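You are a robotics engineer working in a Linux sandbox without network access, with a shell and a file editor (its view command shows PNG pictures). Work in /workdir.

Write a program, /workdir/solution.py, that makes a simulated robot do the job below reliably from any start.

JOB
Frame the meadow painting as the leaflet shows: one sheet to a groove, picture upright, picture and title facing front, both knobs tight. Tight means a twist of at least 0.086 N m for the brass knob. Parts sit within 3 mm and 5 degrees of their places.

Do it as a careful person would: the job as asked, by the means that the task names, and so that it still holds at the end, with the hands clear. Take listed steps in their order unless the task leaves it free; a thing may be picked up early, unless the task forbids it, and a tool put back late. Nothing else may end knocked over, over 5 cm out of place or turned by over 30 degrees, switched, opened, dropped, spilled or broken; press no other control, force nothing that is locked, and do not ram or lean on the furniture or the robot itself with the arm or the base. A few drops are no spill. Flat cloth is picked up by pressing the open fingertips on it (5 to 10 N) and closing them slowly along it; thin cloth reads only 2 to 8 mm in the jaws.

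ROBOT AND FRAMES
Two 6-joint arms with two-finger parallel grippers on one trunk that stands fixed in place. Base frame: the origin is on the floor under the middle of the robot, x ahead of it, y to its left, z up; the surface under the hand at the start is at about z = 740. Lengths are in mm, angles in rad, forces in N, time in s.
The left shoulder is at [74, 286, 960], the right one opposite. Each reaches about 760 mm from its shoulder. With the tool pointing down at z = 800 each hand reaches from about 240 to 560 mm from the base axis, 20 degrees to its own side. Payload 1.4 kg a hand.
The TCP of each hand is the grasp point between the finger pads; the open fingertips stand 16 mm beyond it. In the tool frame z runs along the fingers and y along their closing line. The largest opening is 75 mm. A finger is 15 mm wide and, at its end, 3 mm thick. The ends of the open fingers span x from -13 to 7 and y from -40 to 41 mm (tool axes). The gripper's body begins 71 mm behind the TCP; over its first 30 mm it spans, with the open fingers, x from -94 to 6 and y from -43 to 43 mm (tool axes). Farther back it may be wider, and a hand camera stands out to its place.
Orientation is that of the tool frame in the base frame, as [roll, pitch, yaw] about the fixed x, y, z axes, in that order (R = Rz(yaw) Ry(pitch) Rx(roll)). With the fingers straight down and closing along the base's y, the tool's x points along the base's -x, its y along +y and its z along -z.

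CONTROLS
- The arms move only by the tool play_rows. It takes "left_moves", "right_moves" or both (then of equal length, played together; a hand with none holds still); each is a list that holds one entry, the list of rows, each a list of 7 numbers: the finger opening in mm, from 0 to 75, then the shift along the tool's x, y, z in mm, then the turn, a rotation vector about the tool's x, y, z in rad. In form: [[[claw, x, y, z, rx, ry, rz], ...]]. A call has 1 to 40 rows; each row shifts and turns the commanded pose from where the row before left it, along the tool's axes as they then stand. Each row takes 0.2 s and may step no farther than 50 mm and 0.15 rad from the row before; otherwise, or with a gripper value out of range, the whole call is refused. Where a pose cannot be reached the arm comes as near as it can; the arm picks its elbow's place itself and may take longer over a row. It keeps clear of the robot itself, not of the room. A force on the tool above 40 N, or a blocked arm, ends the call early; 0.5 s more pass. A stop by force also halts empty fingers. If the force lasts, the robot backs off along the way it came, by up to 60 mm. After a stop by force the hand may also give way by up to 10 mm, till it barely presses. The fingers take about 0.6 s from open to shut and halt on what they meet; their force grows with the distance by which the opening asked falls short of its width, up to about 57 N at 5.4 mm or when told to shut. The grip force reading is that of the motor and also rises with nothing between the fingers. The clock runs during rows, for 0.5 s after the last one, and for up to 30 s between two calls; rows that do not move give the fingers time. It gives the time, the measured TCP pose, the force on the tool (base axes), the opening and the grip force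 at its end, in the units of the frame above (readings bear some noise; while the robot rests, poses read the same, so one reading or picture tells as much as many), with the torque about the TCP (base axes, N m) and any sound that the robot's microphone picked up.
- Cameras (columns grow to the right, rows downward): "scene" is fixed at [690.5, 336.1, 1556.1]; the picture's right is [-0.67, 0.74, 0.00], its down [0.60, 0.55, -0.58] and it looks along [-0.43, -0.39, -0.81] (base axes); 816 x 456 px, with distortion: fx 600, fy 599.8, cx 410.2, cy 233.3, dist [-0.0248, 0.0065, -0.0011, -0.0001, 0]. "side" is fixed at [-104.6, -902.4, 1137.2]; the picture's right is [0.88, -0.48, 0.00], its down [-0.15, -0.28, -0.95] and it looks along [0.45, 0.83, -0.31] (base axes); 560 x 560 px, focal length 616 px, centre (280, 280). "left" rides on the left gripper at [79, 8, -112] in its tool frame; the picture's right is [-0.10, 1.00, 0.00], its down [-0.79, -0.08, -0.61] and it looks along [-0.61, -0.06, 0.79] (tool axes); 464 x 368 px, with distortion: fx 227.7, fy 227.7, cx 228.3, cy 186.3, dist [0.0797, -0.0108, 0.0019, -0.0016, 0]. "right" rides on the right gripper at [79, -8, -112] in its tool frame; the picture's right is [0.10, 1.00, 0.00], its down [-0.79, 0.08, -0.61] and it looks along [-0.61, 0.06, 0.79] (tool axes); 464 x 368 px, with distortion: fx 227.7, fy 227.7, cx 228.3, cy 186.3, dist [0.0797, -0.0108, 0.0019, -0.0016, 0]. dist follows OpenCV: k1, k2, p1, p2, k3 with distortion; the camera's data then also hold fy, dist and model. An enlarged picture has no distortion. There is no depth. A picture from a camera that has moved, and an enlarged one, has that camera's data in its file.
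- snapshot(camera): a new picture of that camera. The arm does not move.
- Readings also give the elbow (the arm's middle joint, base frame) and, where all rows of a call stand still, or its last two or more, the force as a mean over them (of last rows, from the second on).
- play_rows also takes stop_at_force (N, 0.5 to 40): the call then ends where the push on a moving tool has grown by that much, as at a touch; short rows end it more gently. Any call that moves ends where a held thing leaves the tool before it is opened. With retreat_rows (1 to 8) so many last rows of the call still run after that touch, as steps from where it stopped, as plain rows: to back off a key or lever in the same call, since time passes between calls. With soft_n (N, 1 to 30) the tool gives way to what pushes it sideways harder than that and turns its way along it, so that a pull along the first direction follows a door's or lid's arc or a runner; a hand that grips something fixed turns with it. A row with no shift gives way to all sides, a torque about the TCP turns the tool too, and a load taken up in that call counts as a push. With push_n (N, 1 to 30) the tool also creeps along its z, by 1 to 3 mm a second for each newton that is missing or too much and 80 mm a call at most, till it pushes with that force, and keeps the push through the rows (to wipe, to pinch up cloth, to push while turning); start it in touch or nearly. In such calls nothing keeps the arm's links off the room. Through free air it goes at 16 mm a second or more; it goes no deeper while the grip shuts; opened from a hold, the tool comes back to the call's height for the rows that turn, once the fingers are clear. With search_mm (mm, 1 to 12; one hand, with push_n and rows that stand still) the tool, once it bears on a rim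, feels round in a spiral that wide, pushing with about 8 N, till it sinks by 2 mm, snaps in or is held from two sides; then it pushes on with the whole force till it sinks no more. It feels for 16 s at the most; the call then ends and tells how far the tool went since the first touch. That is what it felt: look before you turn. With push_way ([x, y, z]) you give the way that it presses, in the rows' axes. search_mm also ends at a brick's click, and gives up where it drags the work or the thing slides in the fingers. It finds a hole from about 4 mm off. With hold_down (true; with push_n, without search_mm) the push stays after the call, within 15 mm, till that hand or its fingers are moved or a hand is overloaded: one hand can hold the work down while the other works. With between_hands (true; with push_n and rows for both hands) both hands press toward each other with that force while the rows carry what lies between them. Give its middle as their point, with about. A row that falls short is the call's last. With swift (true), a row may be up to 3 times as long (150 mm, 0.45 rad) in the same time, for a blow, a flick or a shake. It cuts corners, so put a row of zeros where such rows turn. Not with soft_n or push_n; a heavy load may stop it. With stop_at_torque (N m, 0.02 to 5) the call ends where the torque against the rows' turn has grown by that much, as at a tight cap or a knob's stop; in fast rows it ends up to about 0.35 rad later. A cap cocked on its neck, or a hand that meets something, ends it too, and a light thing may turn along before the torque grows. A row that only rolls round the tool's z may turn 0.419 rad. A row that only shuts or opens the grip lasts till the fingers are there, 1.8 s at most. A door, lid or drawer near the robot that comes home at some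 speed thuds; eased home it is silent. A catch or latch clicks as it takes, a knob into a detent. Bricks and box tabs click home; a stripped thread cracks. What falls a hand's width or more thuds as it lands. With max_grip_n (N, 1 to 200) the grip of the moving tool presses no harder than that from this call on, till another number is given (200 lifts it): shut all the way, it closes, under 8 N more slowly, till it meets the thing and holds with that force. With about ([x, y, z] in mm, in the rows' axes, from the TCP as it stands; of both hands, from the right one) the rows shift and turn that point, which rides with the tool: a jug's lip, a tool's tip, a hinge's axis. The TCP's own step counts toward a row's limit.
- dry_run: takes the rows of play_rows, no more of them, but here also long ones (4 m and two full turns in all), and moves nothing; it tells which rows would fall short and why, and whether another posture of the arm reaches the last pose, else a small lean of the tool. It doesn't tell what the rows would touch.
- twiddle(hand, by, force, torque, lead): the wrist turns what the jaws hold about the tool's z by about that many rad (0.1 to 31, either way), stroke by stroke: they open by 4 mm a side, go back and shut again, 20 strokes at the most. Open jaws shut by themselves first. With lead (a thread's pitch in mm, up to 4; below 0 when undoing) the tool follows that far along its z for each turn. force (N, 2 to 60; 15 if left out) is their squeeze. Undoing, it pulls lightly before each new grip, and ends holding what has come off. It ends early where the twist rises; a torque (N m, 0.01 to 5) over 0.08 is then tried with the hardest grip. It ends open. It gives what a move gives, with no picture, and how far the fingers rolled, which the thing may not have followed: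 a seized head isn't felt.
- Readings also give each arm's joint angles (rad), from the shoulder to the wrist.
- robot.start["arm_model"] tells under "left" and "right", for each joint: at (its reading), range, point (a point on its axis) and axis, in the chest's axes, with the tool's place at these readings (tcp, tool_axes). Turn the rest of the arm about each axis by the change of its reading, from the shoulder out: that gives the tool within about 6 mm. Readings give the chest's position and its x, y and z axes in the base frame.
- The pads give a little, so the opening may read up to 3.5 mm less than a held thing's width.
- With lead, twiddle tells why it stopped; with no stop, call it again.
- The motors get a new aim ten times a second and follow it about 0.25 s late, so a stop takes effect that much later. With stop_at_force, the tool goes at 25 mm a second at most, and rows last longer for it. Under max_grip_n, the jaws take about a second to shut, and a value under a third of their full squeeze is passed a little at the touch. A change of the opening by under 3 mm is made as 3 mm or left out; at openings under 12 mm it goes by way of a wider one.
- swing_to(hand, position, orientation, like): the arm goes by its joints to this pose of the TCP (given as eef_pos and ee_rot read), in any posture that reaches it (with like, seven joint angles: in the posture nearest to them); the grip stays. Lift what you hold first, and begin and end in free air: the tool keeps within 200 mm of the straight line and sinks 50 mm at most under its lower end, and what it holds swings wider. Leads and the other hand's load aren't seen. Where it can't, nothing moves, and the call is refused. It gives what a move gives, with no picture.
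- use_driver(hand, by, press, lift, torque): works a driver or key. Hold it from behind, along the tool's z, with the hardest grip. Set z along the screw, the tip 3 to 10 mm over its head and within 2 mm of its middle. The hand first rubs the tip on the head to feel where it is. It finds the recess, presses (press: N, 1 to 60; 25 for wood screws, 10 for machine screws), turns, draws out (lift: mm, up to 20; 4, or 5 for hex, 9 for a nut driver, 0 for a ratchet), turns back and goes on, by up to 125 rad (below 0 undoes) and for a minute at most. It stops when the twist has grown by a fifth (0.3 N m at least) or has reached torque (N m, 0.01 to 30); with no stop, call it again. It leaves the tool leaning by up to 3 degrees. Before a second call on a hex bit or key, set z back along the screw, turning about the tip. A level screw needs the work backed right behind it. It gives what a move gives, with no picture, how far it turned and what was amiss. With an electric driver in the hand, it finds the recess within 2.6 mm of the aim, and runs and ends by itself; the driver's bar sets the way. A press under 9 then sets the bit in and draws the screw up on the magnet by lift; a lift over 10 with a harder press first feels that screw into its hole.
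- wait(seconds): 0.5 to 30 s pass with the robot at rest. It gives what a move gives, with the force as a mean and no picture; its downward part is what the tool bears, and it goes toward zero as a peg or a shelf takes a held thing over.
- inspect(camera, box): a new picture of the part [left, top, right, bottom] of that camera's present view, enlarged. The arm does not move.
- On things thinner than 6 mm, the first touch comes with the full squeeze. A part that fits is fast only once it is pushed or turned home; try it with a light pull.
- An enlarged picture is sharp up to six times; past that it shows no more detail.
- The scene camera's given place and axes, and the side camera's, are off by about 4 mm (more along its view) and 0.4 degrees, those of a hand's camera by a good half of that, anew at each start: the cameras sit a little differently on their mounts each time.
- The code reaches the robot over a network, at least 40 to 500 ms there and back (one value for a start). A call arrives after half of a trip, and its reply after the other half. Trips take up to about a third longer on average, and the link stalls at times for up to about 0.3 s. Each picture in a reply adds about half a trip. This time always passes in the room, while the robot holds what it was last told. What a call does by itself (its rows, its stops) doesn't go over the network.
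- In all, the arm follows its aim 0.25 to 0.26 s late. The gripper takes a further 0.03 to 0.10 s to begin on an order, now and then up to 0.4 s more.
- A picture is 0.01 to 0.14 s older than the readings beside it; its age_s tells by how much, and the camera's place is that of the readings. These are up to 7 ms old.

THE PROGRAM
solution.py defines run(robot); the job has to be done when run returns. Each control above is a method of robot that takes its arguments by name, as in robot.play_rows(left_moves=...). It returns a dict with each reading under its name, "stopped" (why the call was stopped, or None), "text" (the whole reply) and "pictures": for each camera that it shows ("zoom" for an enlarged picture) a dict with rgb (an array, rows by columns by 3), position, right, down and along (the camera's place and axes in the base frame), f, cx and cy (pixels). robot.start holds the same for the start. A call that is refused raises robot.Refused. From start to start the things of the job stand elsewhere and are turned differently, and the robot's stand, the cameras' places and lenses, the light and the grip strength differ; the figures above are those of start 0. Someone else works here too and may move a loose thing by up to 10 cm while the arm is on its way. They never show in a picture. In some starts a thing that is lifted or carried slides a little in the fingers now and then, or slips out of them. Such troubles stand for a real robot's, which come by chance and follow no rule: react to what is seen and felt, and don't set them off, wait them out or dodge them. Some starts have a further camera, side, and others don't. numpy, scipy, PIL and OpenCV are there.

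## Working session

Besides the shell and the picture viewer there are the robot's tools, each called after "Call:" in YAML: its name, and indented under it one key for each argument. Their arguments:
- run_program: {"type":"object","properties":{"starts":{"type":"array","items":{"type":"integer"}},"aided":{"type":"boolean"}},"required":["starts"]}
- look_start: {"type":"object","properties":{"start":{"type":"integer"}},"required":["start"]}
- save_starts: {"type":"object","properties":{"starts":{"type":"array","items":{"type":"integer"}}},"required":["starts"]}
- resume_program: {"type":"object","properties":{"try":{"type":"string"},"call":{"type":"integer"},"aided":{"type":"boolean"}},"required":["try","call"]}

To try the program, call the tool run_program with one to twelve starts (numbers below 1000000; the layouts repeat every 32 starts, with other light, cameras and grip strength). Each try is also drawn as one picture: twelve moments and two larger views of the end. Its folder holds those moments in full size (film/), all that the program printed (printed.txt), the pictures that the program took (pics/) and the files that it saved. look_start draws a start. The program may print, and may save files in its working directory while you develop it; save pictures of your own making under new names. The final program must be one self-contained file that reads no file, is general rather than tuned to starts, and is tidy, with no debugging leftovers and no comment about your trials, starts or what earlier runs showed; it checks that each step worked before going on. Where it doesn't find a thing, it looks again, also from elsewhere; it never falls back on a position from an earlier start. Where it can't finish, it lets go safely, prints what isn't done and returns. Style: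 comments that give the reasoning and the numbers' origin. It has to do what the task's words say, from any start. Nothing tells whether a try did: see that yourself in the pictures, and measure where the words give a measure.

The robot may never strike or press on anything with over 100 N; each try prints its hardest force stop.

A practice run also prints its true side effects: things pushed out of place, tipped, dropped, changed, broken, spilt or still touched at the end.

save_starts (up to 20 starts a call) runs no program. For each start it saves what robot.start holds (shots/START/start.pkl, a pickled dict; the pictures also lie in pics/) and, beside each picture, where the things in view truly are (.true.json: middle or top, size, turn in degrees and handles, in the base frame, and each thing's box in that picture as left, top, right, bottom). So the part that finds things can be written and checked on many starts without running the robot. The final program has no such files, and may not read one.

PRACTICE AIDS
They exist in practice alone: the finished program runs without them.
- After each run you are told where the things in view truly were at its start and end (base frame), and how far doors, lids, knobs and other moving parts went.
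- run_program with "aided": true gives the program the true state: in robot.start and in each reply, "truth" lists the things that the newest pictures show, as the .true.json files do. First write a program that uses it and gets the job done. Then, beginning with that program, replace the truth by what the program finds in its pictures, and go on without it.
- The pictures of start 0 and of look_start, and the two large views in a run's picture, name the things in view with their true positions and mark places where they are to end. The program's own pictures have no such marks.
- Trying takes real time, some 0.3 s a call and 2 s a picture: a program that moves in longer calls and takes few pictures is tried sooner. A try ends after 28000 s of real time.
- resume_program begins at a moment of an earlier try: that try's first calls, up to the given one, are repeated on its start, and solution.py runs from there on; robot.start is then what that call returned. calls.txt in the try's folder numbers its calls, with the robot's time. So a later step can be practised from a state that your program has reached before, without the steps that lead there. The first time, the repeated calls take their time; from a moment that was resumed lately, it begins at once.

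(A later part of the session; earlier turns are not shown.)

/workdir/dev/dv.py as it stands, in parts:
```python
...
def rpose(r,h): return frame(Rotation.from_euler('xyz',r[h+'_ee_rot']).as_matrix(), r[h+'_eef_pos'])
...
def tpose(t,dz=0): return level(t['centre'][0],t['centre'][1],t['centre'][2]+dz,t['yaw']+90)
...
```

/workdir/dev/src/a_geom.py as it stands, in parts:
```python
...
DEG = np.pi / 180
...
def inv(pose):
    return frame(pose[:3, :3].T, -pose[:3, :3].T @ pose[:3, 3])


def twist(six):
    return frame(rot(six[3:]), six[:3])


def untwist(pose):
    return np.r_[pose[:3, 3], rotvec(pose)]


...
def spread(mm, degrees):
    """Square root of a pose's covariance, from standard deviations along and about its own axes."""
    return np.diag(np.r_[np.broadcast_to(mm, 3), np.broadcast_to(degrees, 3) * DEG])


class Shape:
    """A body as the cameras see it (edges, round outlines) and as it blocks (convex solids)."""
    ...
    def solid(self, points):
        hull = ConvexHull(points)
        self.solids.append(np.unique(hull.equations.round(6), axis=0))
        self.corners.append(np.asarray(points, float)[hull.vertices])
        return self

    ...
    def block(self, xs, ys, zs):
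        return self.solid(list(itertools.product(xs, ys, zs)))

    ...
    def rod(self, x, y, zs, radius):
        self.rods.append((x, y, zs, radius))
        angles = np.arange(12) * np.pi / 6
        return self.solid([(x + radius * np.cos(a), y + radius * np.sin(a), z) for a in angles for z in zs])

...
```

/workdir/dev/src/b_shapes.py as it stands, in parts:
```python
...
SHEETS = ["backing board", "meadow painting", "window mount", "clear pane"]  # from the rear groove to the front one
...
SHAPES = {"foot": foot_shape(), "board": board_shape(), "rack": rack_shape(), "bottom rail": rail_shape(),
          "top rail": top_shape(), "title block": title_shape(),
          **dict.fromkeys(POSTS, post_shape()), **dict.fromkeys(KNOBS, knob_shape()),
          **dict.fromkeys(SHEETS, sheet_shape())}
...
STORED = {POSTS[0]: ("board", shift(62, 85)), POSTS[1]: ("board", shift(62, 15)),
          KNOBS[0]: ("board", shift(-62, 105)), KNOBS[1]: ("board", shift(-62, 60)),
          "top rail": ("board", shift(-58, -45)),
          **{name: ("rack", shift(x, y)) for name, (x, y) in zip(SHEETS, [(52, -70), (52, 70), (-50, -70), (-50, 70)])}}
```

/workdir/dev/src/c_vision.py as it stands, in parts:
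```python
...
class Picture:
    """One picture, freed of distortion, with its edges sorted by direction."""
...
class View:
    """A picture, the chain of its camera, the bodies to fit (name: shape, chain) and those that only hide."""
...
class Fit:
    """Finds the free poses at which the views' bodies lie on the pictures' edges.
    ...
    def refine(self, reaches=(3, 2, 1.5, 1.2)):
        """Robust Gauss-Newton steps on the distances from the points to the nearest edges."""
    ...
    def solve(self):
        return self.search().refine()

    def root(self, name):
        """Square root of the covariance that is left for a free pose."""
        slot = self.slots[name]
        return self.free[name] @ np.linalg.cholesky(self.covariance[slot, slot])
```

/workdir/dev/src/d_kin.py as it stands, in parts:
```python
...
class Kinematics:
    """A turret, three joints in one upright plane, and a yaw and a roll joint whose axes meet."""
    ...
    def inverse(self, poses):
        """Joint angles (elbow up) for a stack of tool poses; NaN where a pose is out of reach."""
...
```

View /workdir/m0.png

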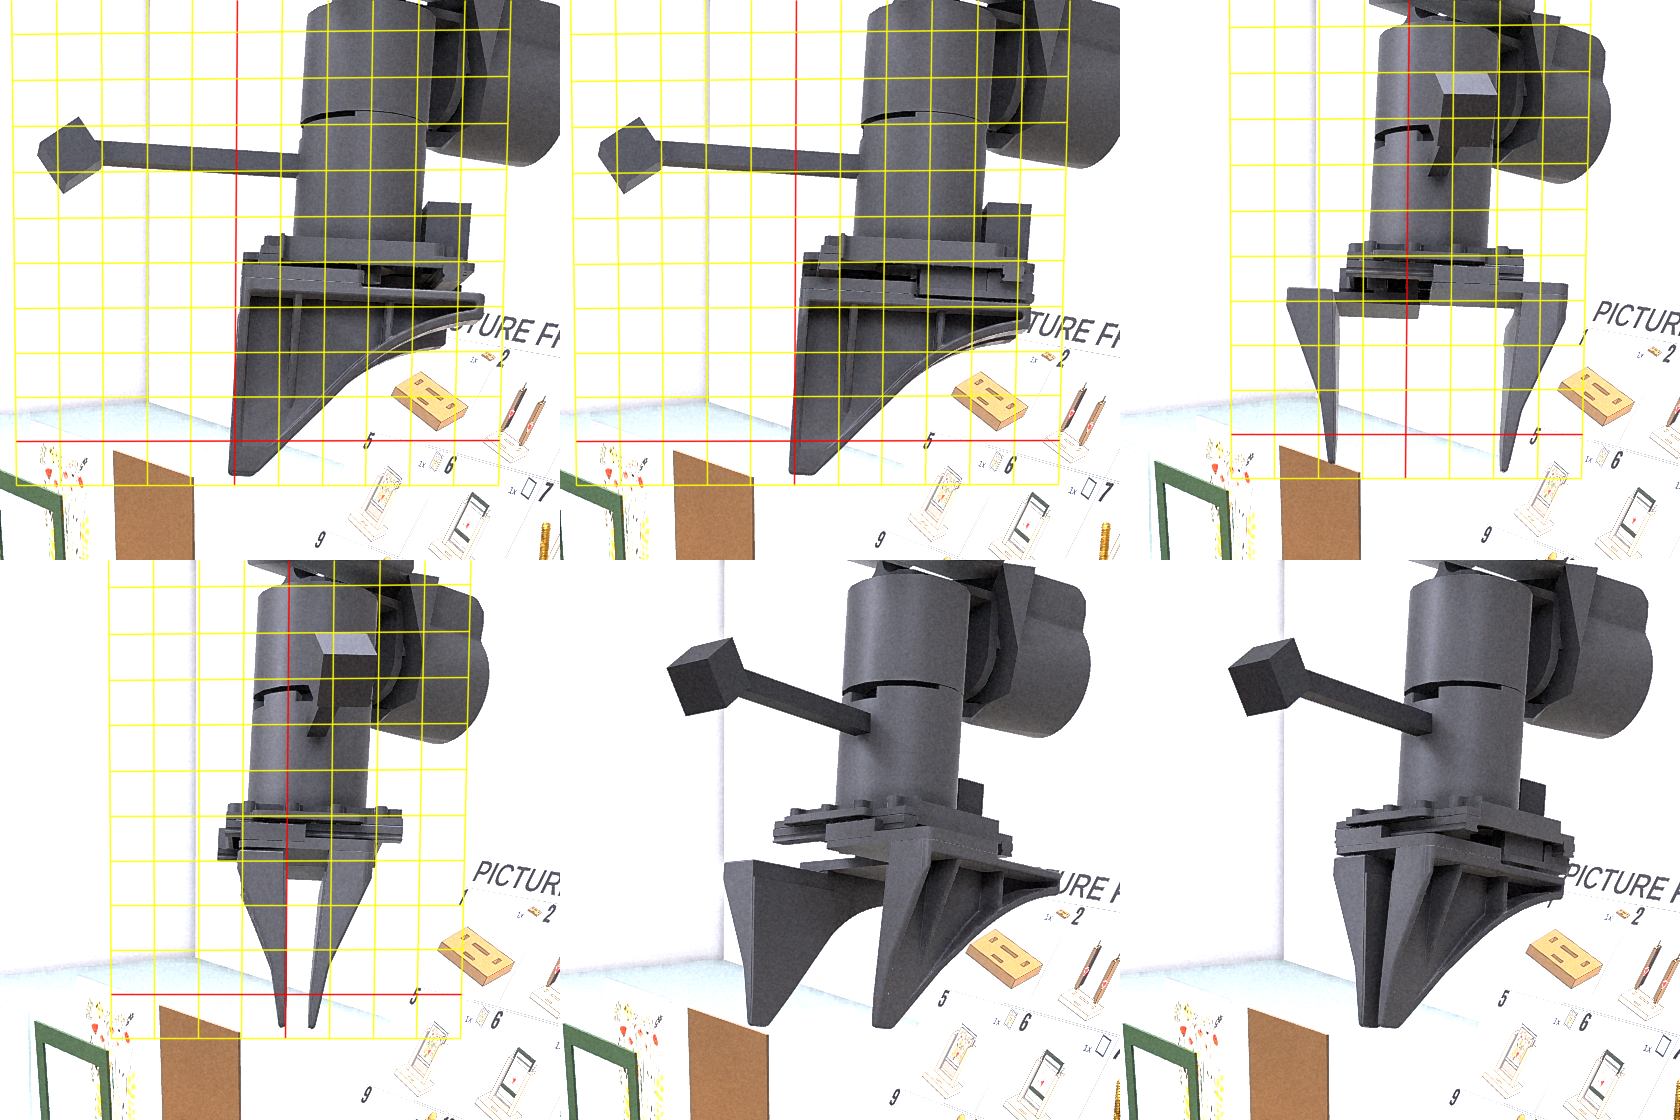

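```bash
cd /workdir; cat >> dev/src/b_shapes.py <<'EOF'


def hand_shape(opening):
    """The hand in the tool's frame, measured in side views; the fingers are wedges with a straight edge at +x."""
    shape = Shape()
    sections = [(16, -6, 3), (-8, -26, 6), (-26, -44, 10), (-42, -66, 16), (-56, -95, 21), (-71, -95, 21)]
    for side in (-1, 1):
        for pair in zip(sections, sections[1:]):
            shape.solid([(x, side * (opening / 2 + y), z) for z, far, thick in pair
                         for x, y in ((6, 0), (6, thick), (far, 0), (far, min(thick, 3 + thick / 3)))])
    shape.block((-95, 6), (-42, 42), (-93, -64)).block((-96, -73), (-14, 14), (-110, -93))
    shape.rod(-44, 0, (-198, -93), 30).block((-20, 80), (-14, 14), (-130, -115))
    return shape.solid([(88 + x, y, -125 + z) for x, z in ((18, 0), (0, 18), (-18, 0), (0, -18)) for y in (-23, 23)])
EOF
cat >> dev/dv.py <<'EOF'
def true_world(tr):
    t={}
    for x in tr: t.setdefault(x['name'],[]).append(x)
    P=dict(foot=tpose(t['frame foot'][0],11),board=tpose(t['frame parts board'][0],11),rack=tpose(t['sheet rack'][0],-6))
    for n,(b,T) in STORED.items(): P[n]=P[b]@T
    return P
EOF
cat > dev/t8.py <<'EOF'
import glob
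for f in sorted(glob.glob('dev/src/[a-d]_*.py'))+['dev/dv.py']: exec(open(f).read())
out={}
for run in ('007_start0','007_start7','007_start8'):
    R=pickle.load(open(f'runs/{run}/log.pkl','rb'));P=true_world(R['start']['truth']);rec=[]
    K={h:Kinematics(R['start'],h) for h in('left','right')}
    bases=['board','rack']+(['foot'] if run[-1]!='7' else [])
    B={n:(SHAPES[n],[n]) for n in bases};B.update({n:(SHAPES[n],[b,T]) for n,(b,T) in STORED.items() if n not in SHEETS})
    scr=[(SHAPES[n],[b,T]) for n,(b,T) in STORED.items() if n in SHEETS[:2]]
    Fs=[]
    for e in R['log']:
        if e['tag']=='hand': continue
        p=Picture(e['pic']);H=rpose(e['r'],e['hand']);v=View(p,['h',inv(H)@p.pose],B,scr+[(hand_shape(75),['h'])])
        F=Fit({**P,'h':H},{'h':spread(8,3)},[v]).solve();F.e=e;p._distances=None;Fs.append(F)
    for it in range(3):
        acc={n:[] for n in bases}
        for F in Fs:
            G=Fit({**P,'h':F['h']},{'h':spread(3,1),**{n:spread((.4,.4,0),(0,0,.3)) for n in bases}},F.views).refine((1.5,1.2))
            if sum(G.count.values())>150:
                for n in bases:
                    if G.count[n]>40: acc[n].append(untwist(inv(P[n])@G[n]))
        for n in bases: P[n]=P[n]@twist(np.mean(acc[n],0)*1.5)
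    for F in Fs:
        G=Fit({**P,'h':F['h']},{'h':spread(8,3)},F.views).refine();e=F.e;h=e['hand'];H=rpose(e['r'],h)
        n=sum(G.count.values());sup=n/max(1,len(G.views[0].names))
        q=K[h].inverse(H)[0];qt=K[h].inverse(G['h'])[0];qc=K[h].inverse(e['cmd'])[0]
        rec.append(dict(h=h,tag=e['tag'],q=q,qt=qt,qc=qc,H=H,T=G['h'],root=G.root('h'),n=n,sup=sup,cmd=e['cmd']))
    out[run]=(K,rec)
pickle.dump(out,open('dev/err.pkl','wb'))
for r in out['007_start0'][1]:
    if r['h']=='right': print(r['tag'],r['n'],round(r['sup'],2),r['q'],(r['qt']-r['q'])/DEG,(r['qc']-r['q'])/DEG)
EOF
time python3 dev/t8.py
```

```text
err 197 0.85 [ 0.55  0.97  0.81  1.39  1.74 -0.97] [ -0.87  12.52 -21.98  15.1    0.98   0.62] [ 0.29  0.35 -1.03  0.17  0.13 -0.08]
err 462 0.86 [0.73 0.13 1.83 1.   1.66 1.29] [-1.81  1.99 -1.49  3.91  0.53  0.21] [ 0.28 -0.53  0.43 -0.15  0.14  0.46]
err 684 0.91 [0.4  0.32 2.06 0.47 1.75 0.48] [-1.2   2.63 -2.95  4.67 -0.07  0.48] [-0.09  0.05  0.21  0.18  0.15  0.02]
err 269 0.85 [0.08 0.7  1.31 1.2  1.03 1.15] [ 0.27  3.44 -5.83  6.65  0.75  1.99] [-0.13  0.12  0.03  0.13 -0.32  0.04]
err 488 0.83 [ 0.26 -0.07  2.33  0.64  1.43  0.52] [-1.34  3.48 -2.6   3.98  0.37  0.7 ] [ 0.21 -0.6   0.01  0.13  0.2   0.06]
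err 350 0.95 [0.29 0.36 1.66 1.21 1.51 1.79] [-0.43  3.33 -4.42  5.23  0.71  1.56] [ 0.02  0.24 -0.31  0.34 -0.25  0.24]
err 669 0.9 [0.55 0.41 1.75 0.8  1.75 1.  ] [-1.45  2.37 -2.88  4.86  0.19  0.5 ] [ 0.3  -0.18  0.12  0.    0.24 -0.  ]
err 245 0.83 [ 0.27  0.41  1.42  1.32  1.6  -1.11] [-0.77  2.38 -3.07  4.07  0.93  1.17] [-0.14 -0.37  0.2   0.04 -0.12 -0.4 ]
err 251 0.84 [ 0.54  0.7   1.21  1.22  1.56 -1.24] [-1.64  4.35 -6.77  7.01  0.89  0.46] [ 0.07  0.22  0.22 -0.07 -0.17 -0.23]
hys9 253 0.85 [ 0.54  0.7   1.21  1.22  1.56 -1.24] [-1.69  4.47 -7.09  7.18  0.85  0.41] [ 0.14  0.09  0.21  0.01 -0.15  0.13]
hys9 247 0.83 [ 0.54  0.72  1.21  1.23  1.56 -1.24] [-1.41  4.33 -6.75  6.94  0.9   0.44] [-0.08 -0.78  0.44 -0.26 -0.14 -0.2 ]
hys9 252 0.84 [ 0.54  0.7   1.22  1.22  1.56 -1.24] [-1.4   4.28 -6.72  6.9   0.92  0.47] [-0.14  0.38 -0.24  0.25 -0.12 -0.27]
hys9 247 0.82 [ 0.54  0.71  1.21  1.23  1.56 -1.24] [-1.68  4.41 -6.82  6.97  0.91  0.4 ] [ 0.12 -0.65  0.4  -0.55 -0.19 -0.  ]
hys9 249 0.83 [ 0.54  0.71  1.22  1.22  1.56 -1.24] [-1.68  4.42 -6.78  6.94  0.88  0.41] [ 0.12 -0.45 -0.22  0.05 -0.19 -0.23]
hys9 250 0.83 [ 0.54  0.7   1.21  1.23  1.56 -1.24] [-1.54  4.43 -6.96  7.08  0.91  0.44] [ 0.09 -0.04  0.47 -0.29 -0.15  0.08]
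hys9 253 0.83 [ 0.54  0.69  1.22  1.21  1.57 -1.24] [-1.35  4.19 -6.54  6.85  0.96  0.44] [-0.22  0.69 -0.6   0.64 -0.36 -0.23]
hys9 249 0.83 [ 0.53  0.72  1.2   1.23  1.56 -1.24] [-1.68  4.3  -6.65  6.87  0.86  0.4 ] [ 0.21 -0.74  0.54 -0.5  -0.1  -0.09]
err 311 0.85 [ 0.4  -0.04  2.02  1.19  1.54  1.73] [-1.02  2.91 -2.39  3.64  0.81  0.85] [ 0.07 -0.43  0.14 -0.05 -0.21 -0.01]
err 405 0.68 [0.49 0.2  1.91 0.87 1.61 0.19] [-3.09  4.69 -5.09  6.05 -0.79 -1.77] [ 0.27 -0.12  0.04 -0.01 -0.18  0.07]
err 452 0.93 [0.28 0.25 1.53 1.22 1.89 1.66] [-0.42  3.25 -3.42  4.34  0.13  1.34] [ 0.01  0.03 -0.33  0.21 -0.06  0.08]
err 566 0.8 [0.29 0.31 1.85 0.99 1.42 0.65] [-1.03  3.02 -3.68  5.23  0.78  0.99] [ 0.5   0.14  0.03 -0.03 -0.29 -0.05]
err 475 0.81 [ 0.4  -0.14  1.89  1.38  2.03  1.37] [-1.73  2.37 -1.31  2.21  0.39  0.03] [-0.06  0.12 -0.5   0.2  -0.22  0.1 ]
err 221 0.88 [ 0.37 -0.11  2.61 -0.1   1.31 -0.83] [-2.47  4.57 -3.43  4.34 -1.12 -0.18] [ 0.01  0.31 -0.33  0.13 -0.17 -0.15]
err 708 0.8 [ 0.5  -0.03  1.81  1.36  1.56  0.28] [-2.15  2.48 -1.98  3.83  0.77 -0.39] [-0.42  0.14 -0.18  0.04 -0.2  -0.03]
err 438 0.82 [0.57 0.28 1.8  0.96 1.55 1.24] [-1.46  2.54 -2.85  4.95  0.64  0.58] [ 0.19  0.41 -0.32 -0.16  0.07  0.19]
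err 691 0.8 [0.49 0.08 1.58 1.44 1.59 0.47] [-1.69  2.3  -1.96  3.98  0.65  0.11] [-0.26 -0.03 -0.48  0.18 -0.22 -0.6 ]
hys18 678 0.78 [0.48 0.06 1.59 1.44 1.59 0.46] [-1.7   2.33 -2.01  4.01  0.65  0.06] [ 0.01  0.84 -1.    0.44 -0.15 -0.03]
hys18 677 0.78 [0.48 0.08 1.57 1.44 1.59 0.46] [-1.97  2.38 -2.05  4.07  0.67  0.04] [ 0.24  0.01 -0.2   0.11 -0.1   0.08]
hys18 672 0.77 [0.48 0.09 1.56 1.44 1.59 0.46] [-1.78  4.2  -4.19  5.25  0.53  0.03] [-0.11 -0.45  0.24  0.13 -0.11 -0.15]
hys18 679 0.78 [0.48 0.07 1.58 1.44 1.59 0.46] [-2.    2.39 -2.1   4.08  0.65 -0.  ] [ 0.11  0.57 -0.8   0.54 -0.1  -0.04]
hys18 676 0.78 [0.48 0.07 1.58 1.44 1.59 0.46] [-2.02  2.31 -2.05  4.09  0.66  0.03] [ 0.1   0.45 -0.68  0.28 -0.11 -0.11]
hys18 683 0.79 [0.49 0.08 1.57 1.44 1.59 0.46] [-1.6   2.4  -2.11  4.02  0.66  0.11] [-0.21 -0.01 -0.05  0.21 -0.17 -0.25]
hys18 678 0.78 [0.48 0.07 1.58 1.44 1.59 0.46] [-1.94  3.6  -3.51  4.9   0.55  0.07] [-0.01  0.29 -0.54  0.32 -0.05  0.  ]
err 692 0.83 [0.47 0.32 1.87 0.83 1.63 0.79] [-1.34  2.55 -2.97  4.91  0.38  0.57] [-0.23 -0.11  0.28 -0.04 -0.17 -0.17]
err 347 0.84 [0.14 0.28 1.68 1.12 1.35 0.87] [-0.21  3.1  -3.61  5.12  0.57  1.49] [ 0.11  0.03 -0.15  0.   -0.08  0.29]
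err 206 0.87 [ 0.4   0.65  1.29  1.28  1.34 -0.66] [-1.32  3.91 -5.87  6.63  1.2   0.65] [ 0.2   0.18 -0.31  0.09  0.05 -0.01]
err 351 0.84 [-0.21 -0.25  1.98  1.27  1.74 -1.23] [-0.23  3.71 -2.08  2.53  0.06  1.59] [-0.24 -0.43  0.42 -0.04 -0.06 -0.02]
err 515 0.88 [-0.09 -0.31  2.38  0.78  1.82  1.02] [ 0.35  4.4  -2.23  2.58  0.18  2.5 ] [ 0.39 -0.13  0.02  0.07  0.14  0.63]
err 226 0.9 [ 0.48 -0.07  2.43  0.34  1.52  1.87] [-1.27  3.21 -2.29  3.53  0.26  0.79] [ 0.17 -0.07  0.02 -0.02 -0.28  0.27]
err 698 0.87 [0.65 0.46 1.63 1.03 1.98 0.69] [-1.7   1.85 -2.27  4.04  0.58  0.06] [ 0.25  0.34 -0.56  0.43 -0.14 -0.22]
err 417 0.78 [-0.18 -0.1   1.9   1.28  1.96  0.43] [ 0.15  3.39 -2.6   3.56 -0.06  1.86] [-0.   -0.04 -0.53  0.4  -0.18 -0.01]
err 280 0.84 [ 0.48  0.88  1.12  1.14  1.58 -0.05] [-1.21  3.58 -6.06  6.86  0.94  0.81] [ 0.11  0.21 -0.4   0.67 -0.33 -0.38]
hys27 286 0.85 [ 0.48  0.87  1.13  1.14  1.58 -0.05] [-1.15  3.56 -6.07  6.89  0.95  0.87] [ 0.15  0.7  -0.66  0.56 -0.32 -0.33]
hys27 285 0.83 [ 0.48  0.89  1.12  1.15  1.58 -0.05] [-1.2   3.64 -6.07  6.93  0.94  0.84] [ 0.09 -0.41  0.05 -0.24 -0.27 -0.34]
hys27 289 0.84 [ 0.48  0.89  1.13  1.15  1.58 -0.06] [-1.21  3.66 -6.1   6.95  0.95  0.83] [ 0.13 -0.18 -0.46  0.04 -0.27 -0.19]
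hys27 291 0.85 [ 0.48  0.88  1.12  1.15  1.58 -0.06] [-1.22  3.78 -6.36  7.09  0.94  0.86] [ 0.15  0.02 -0.32  0.09 -0.14 -0.11]
hys27 289 0.85 [ 0.48  0.88  1.12  1.15  1.58 -0.06] [-0.93  3.66 -6.13  6.95  0.96  0.84] [ 0.    0.03 -0.06 -0.   -0.13  0.03]
hys27 282 0.84 [ 0.48  0.88  1.12  1.15  1.58 -0.06] [-0.96  3.61 -6.03  6.89  0.96  0.84] [-0.07  0.2  -0.24  0.24 -0.29  0.02]
hys27 289 0.85 [ 0.48  0.89  1.13  1.14  1.57 -0.06] [-1.2   3.69 -6.15  7.    0.93  0.83] [ 0.28 -0.08 -0.59  0.33  0.14  0.19]
err 415 0.79 [ 0.54  0.33  1.55  1.27  1.58 -0.16] [-2.23  4.05 -4.82  5.82  0.65 -0.52] [ 0.13 -0.21 -0.16  0.12 -0.12 -0.2 ]
real	1m37.666s
user	2m22.122s
sys	0m1.203s
```

```bash
cd /workdir && ls dev dev/src runs && cat dev/src/a_geom.py
```

```text
dev:
dv.py
err.pkl
fits.pkl
fits2.pkl
lib0.py
mont.py
probe1.py
src
t1.py
t2.py
t3.py
t4.py
t5.py
t6.py
t7.py
t8.py

dev/src:
a_geom.py
b_shapes.py
c_vision.py
d_kin.py

runs:
002_start0
003_start5
004_start0
005_start0
006_start19
006_start5
006_start6
007_start0
007_start7
007_start8
import itertools

import cv2
import numpy as np
from scipy.spatial import ConvexHull
from scipy.spatial.transform import Rotation

DEG = np.pi / 180
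X, Y, Z = np.eye(3)


# ---------------------------------------------------------------------------
# Rigid poses: 4 x 4 matrices, lengths in mm
# ---------------------------------------------------------------------------

def rot(vector):
    return cv2.Rodrigues(np.asarray(vector, float))[0]


def rotvec(matrix):
    return Rotation.from_matrix(matrix[:3, :3]).as_rotvec()


def frame(rotation=np.eye(3), position=(0, 0, 0)):
    pose = np.eye(4)
    pose[:3, :3], pose[:3, 3] = rotation, position
    return pose


def shift(x=0.0, y=0.0, z=0.0):
    return frame(position=(x, y, z))


def turn(axis, degrees):
    return frame(rot(np.asarray(axis) * degrees * DEG))


def inv(pose):
    return frame(pose[:3, :3].T, -pose[:3, :3].T @ pose[:3, 3])


def twist(six):
    return frame(rot(six[3:]), six[:3])


def untwist(pose):
    return np.r_[pose[:3, 3], rotvec(pose)]


def carry(pose, points):
    return np.asarray(points, float) @ pose[:3, :3].T + pose[:3, 3]


def unit(vector):
    return vector / np.linalg.norm(vector, axis=-1, keepdims=True)


def heading(pose):
    """Turn about the vertical in degrees."""
    return np.arctan2(pose[1, 0], pose[0, 0]) / DEG


def lean(pose):
    """Angle between the pose's z and the vertical in degrees."""
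    return np.arccos(np.clip(pose[2, 2], -1, 1)) / DEG


def level(x, y, z, degrees=0.0):
    return shift(x, y, z) @ turn(Z, degrees)


def apart(a, b):
    """Distance (mm) and angle (degrees) between two poses."""
    six = untwist(inv(a) @ b)
    return np.linalg.norm(six[:3]), np.linalg.norm(six[3:]) / DEG


def blend(a, b, part):
    """The pose that lies `part` of the straight way from a to b."""
    return frame(a[:3, :3] @ rot(part * rotvec(inv(a) @ b)), a[:3, 3] + part * (b[:3, 3] - a[:3, 3]))


def spread(mm, degrees):
    """Square root of a pose's covariance, from standard deviations along and about its own axes."""
    return np.diag(np.r_[np.broadcast_to(mm, 3), np.broadcast_to(degrees, 3) * DEG])


class Shape:
    """A body as the cameras see it (edges, round outlines) and as it blocks (convex solids)."""

    def __init__(self):
        self.edges, self.rods, self.balls, self.solids, self.corners = [], [], [], [], []

    def solid(self, points):
        hull = ConvexHull(points)
        self.solids.append(np.unique(hull.equations.round(6), axis=0))
        self.corners.append(np.asarray(points, float)[hull.vertices])
        return self

    def line(self, *points):
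        self.edges += [(a, b) for a, b in zip(points, points[1:])]
        return self

    def block(self, xs, ys, zs):
        return self.solid(list(itertools.product(xs, ys, zs)))

    def box(self, xs, ys, zs):
        for z in zs:
            self.rim(xs, ys, z)
        for x, y in itertools.product(xs, ys):
            self.line((x, y, zs[0]), (x, y, zs[1]))
        return self.block(xs, ys, zs)

    def rim(self, xs, ys, z):
        (a, b), (c, d) = xs, ys
        return self.line((a, c, z), (b, c, z), (b, d, z), (a, d, z), (a, c, z))

    def profile(self, outline, ys):
        """Edges of an outline in x and z that is drawn out along y."""
        for y in ys:
            self.line(*[(x, y, z) for x, z in outline + outline[:1]])
        for x, z in outline:
            self.line((x, ys[0], z), (x, ys[1], z))
        return self

    def ring(self, x, y, z, radius, sides=16):
        # The chords straddle the circle, so that on average they lie on it.
        reach = radius * 1.5 / (0.5 + np.cos(np.pi / sides))
        angles = np.linspace(0, 2 * np.pi, sides + 1)
        return self.line(*[(x + reach * np.cos(a), y + reach * np.sin(a), z) for a in angles])

    def rod(self, x, y, zs, radius):
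        self.rods.append((x, y, zs, radius))
        angles = np.arange(12) * np.pi / 6
        return self.solid([(x + radius * np.cos(a), y + radius * np.sin(a), z) for a in angles for z in zs])

    def ball(self, middle, radius):
        self.balls.append((np.array(middle, float), radius))
        ways = np.array([w for w in itertools.product((-1, 0, 1), repeat=3) if any(w)], float)
        return self.solid(middle + 0.97 * radius * unit(ways))

    def outline(self, eye):
        """All straight edges, and the outlines that the rods and balls have for an eye at that place."""
        edges = list(self.edges)
        for middle, radius in self.balls:
            across = np.linalg.svd([eye - middle])[2][1:]
            angles = np.linspace(0, 2 * np.pi, 17)
            rim = middle + 1.01 * radius * np.c_[np.cos(angles), np.sin(angles)] @ across
            edges += zip(rim, rim[1:])
        for x, y, zs, radius in self.rods:
            to_eye = eye[:2] - (x, y)
            far = np.linalg.norm(to_eye)
            if far > 1.5 * radius:
                for side in (-1, 1):
                    a = np.arctan2(to_eye[1], to_eye[0]) + side * np.arccos(radius / far)
                    edges.append([(x + radius * np.cos(a), y + radius * np.sin(a), z) for z in zs])
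        return np.array(edges, float).reshape(-1, 2, 3)

    def hides(self, points, eye, grow=-0.15):
        """Which of the points lie behind this body for the eye (all in the body's frame)."""
        hidden = np.zeros(len(points), bool)
        for planes in self.solids:
            outside = points @ planes[:, :3].T + planes[:, 3] - grow
            rate = (eye - points) @ planes[:, :3].T
            cut = -outside / np.where(np.abs(rate) < 1e-9, 1e-9, rate)
            enter = np.where(rate <= -1e-9, cut, 0).max(axis=1)
            leave = np.where(rate > -1e-9, cut, 1).min(axis=1)
            hidden |= (leave > np.maximum(enter, 0)) & (enter < 1)
        return hidden

    def gap(self, points):
        """Distance of each point from this body (a lower bound; below 0 inside)."""
        return np.min([(points @ p[:, :3].T + p[:, 3]).max(axis=1) for p in self.solids], axis=0)


def span(middle, size):
    return middle - size / 2, middle + size / 2
```

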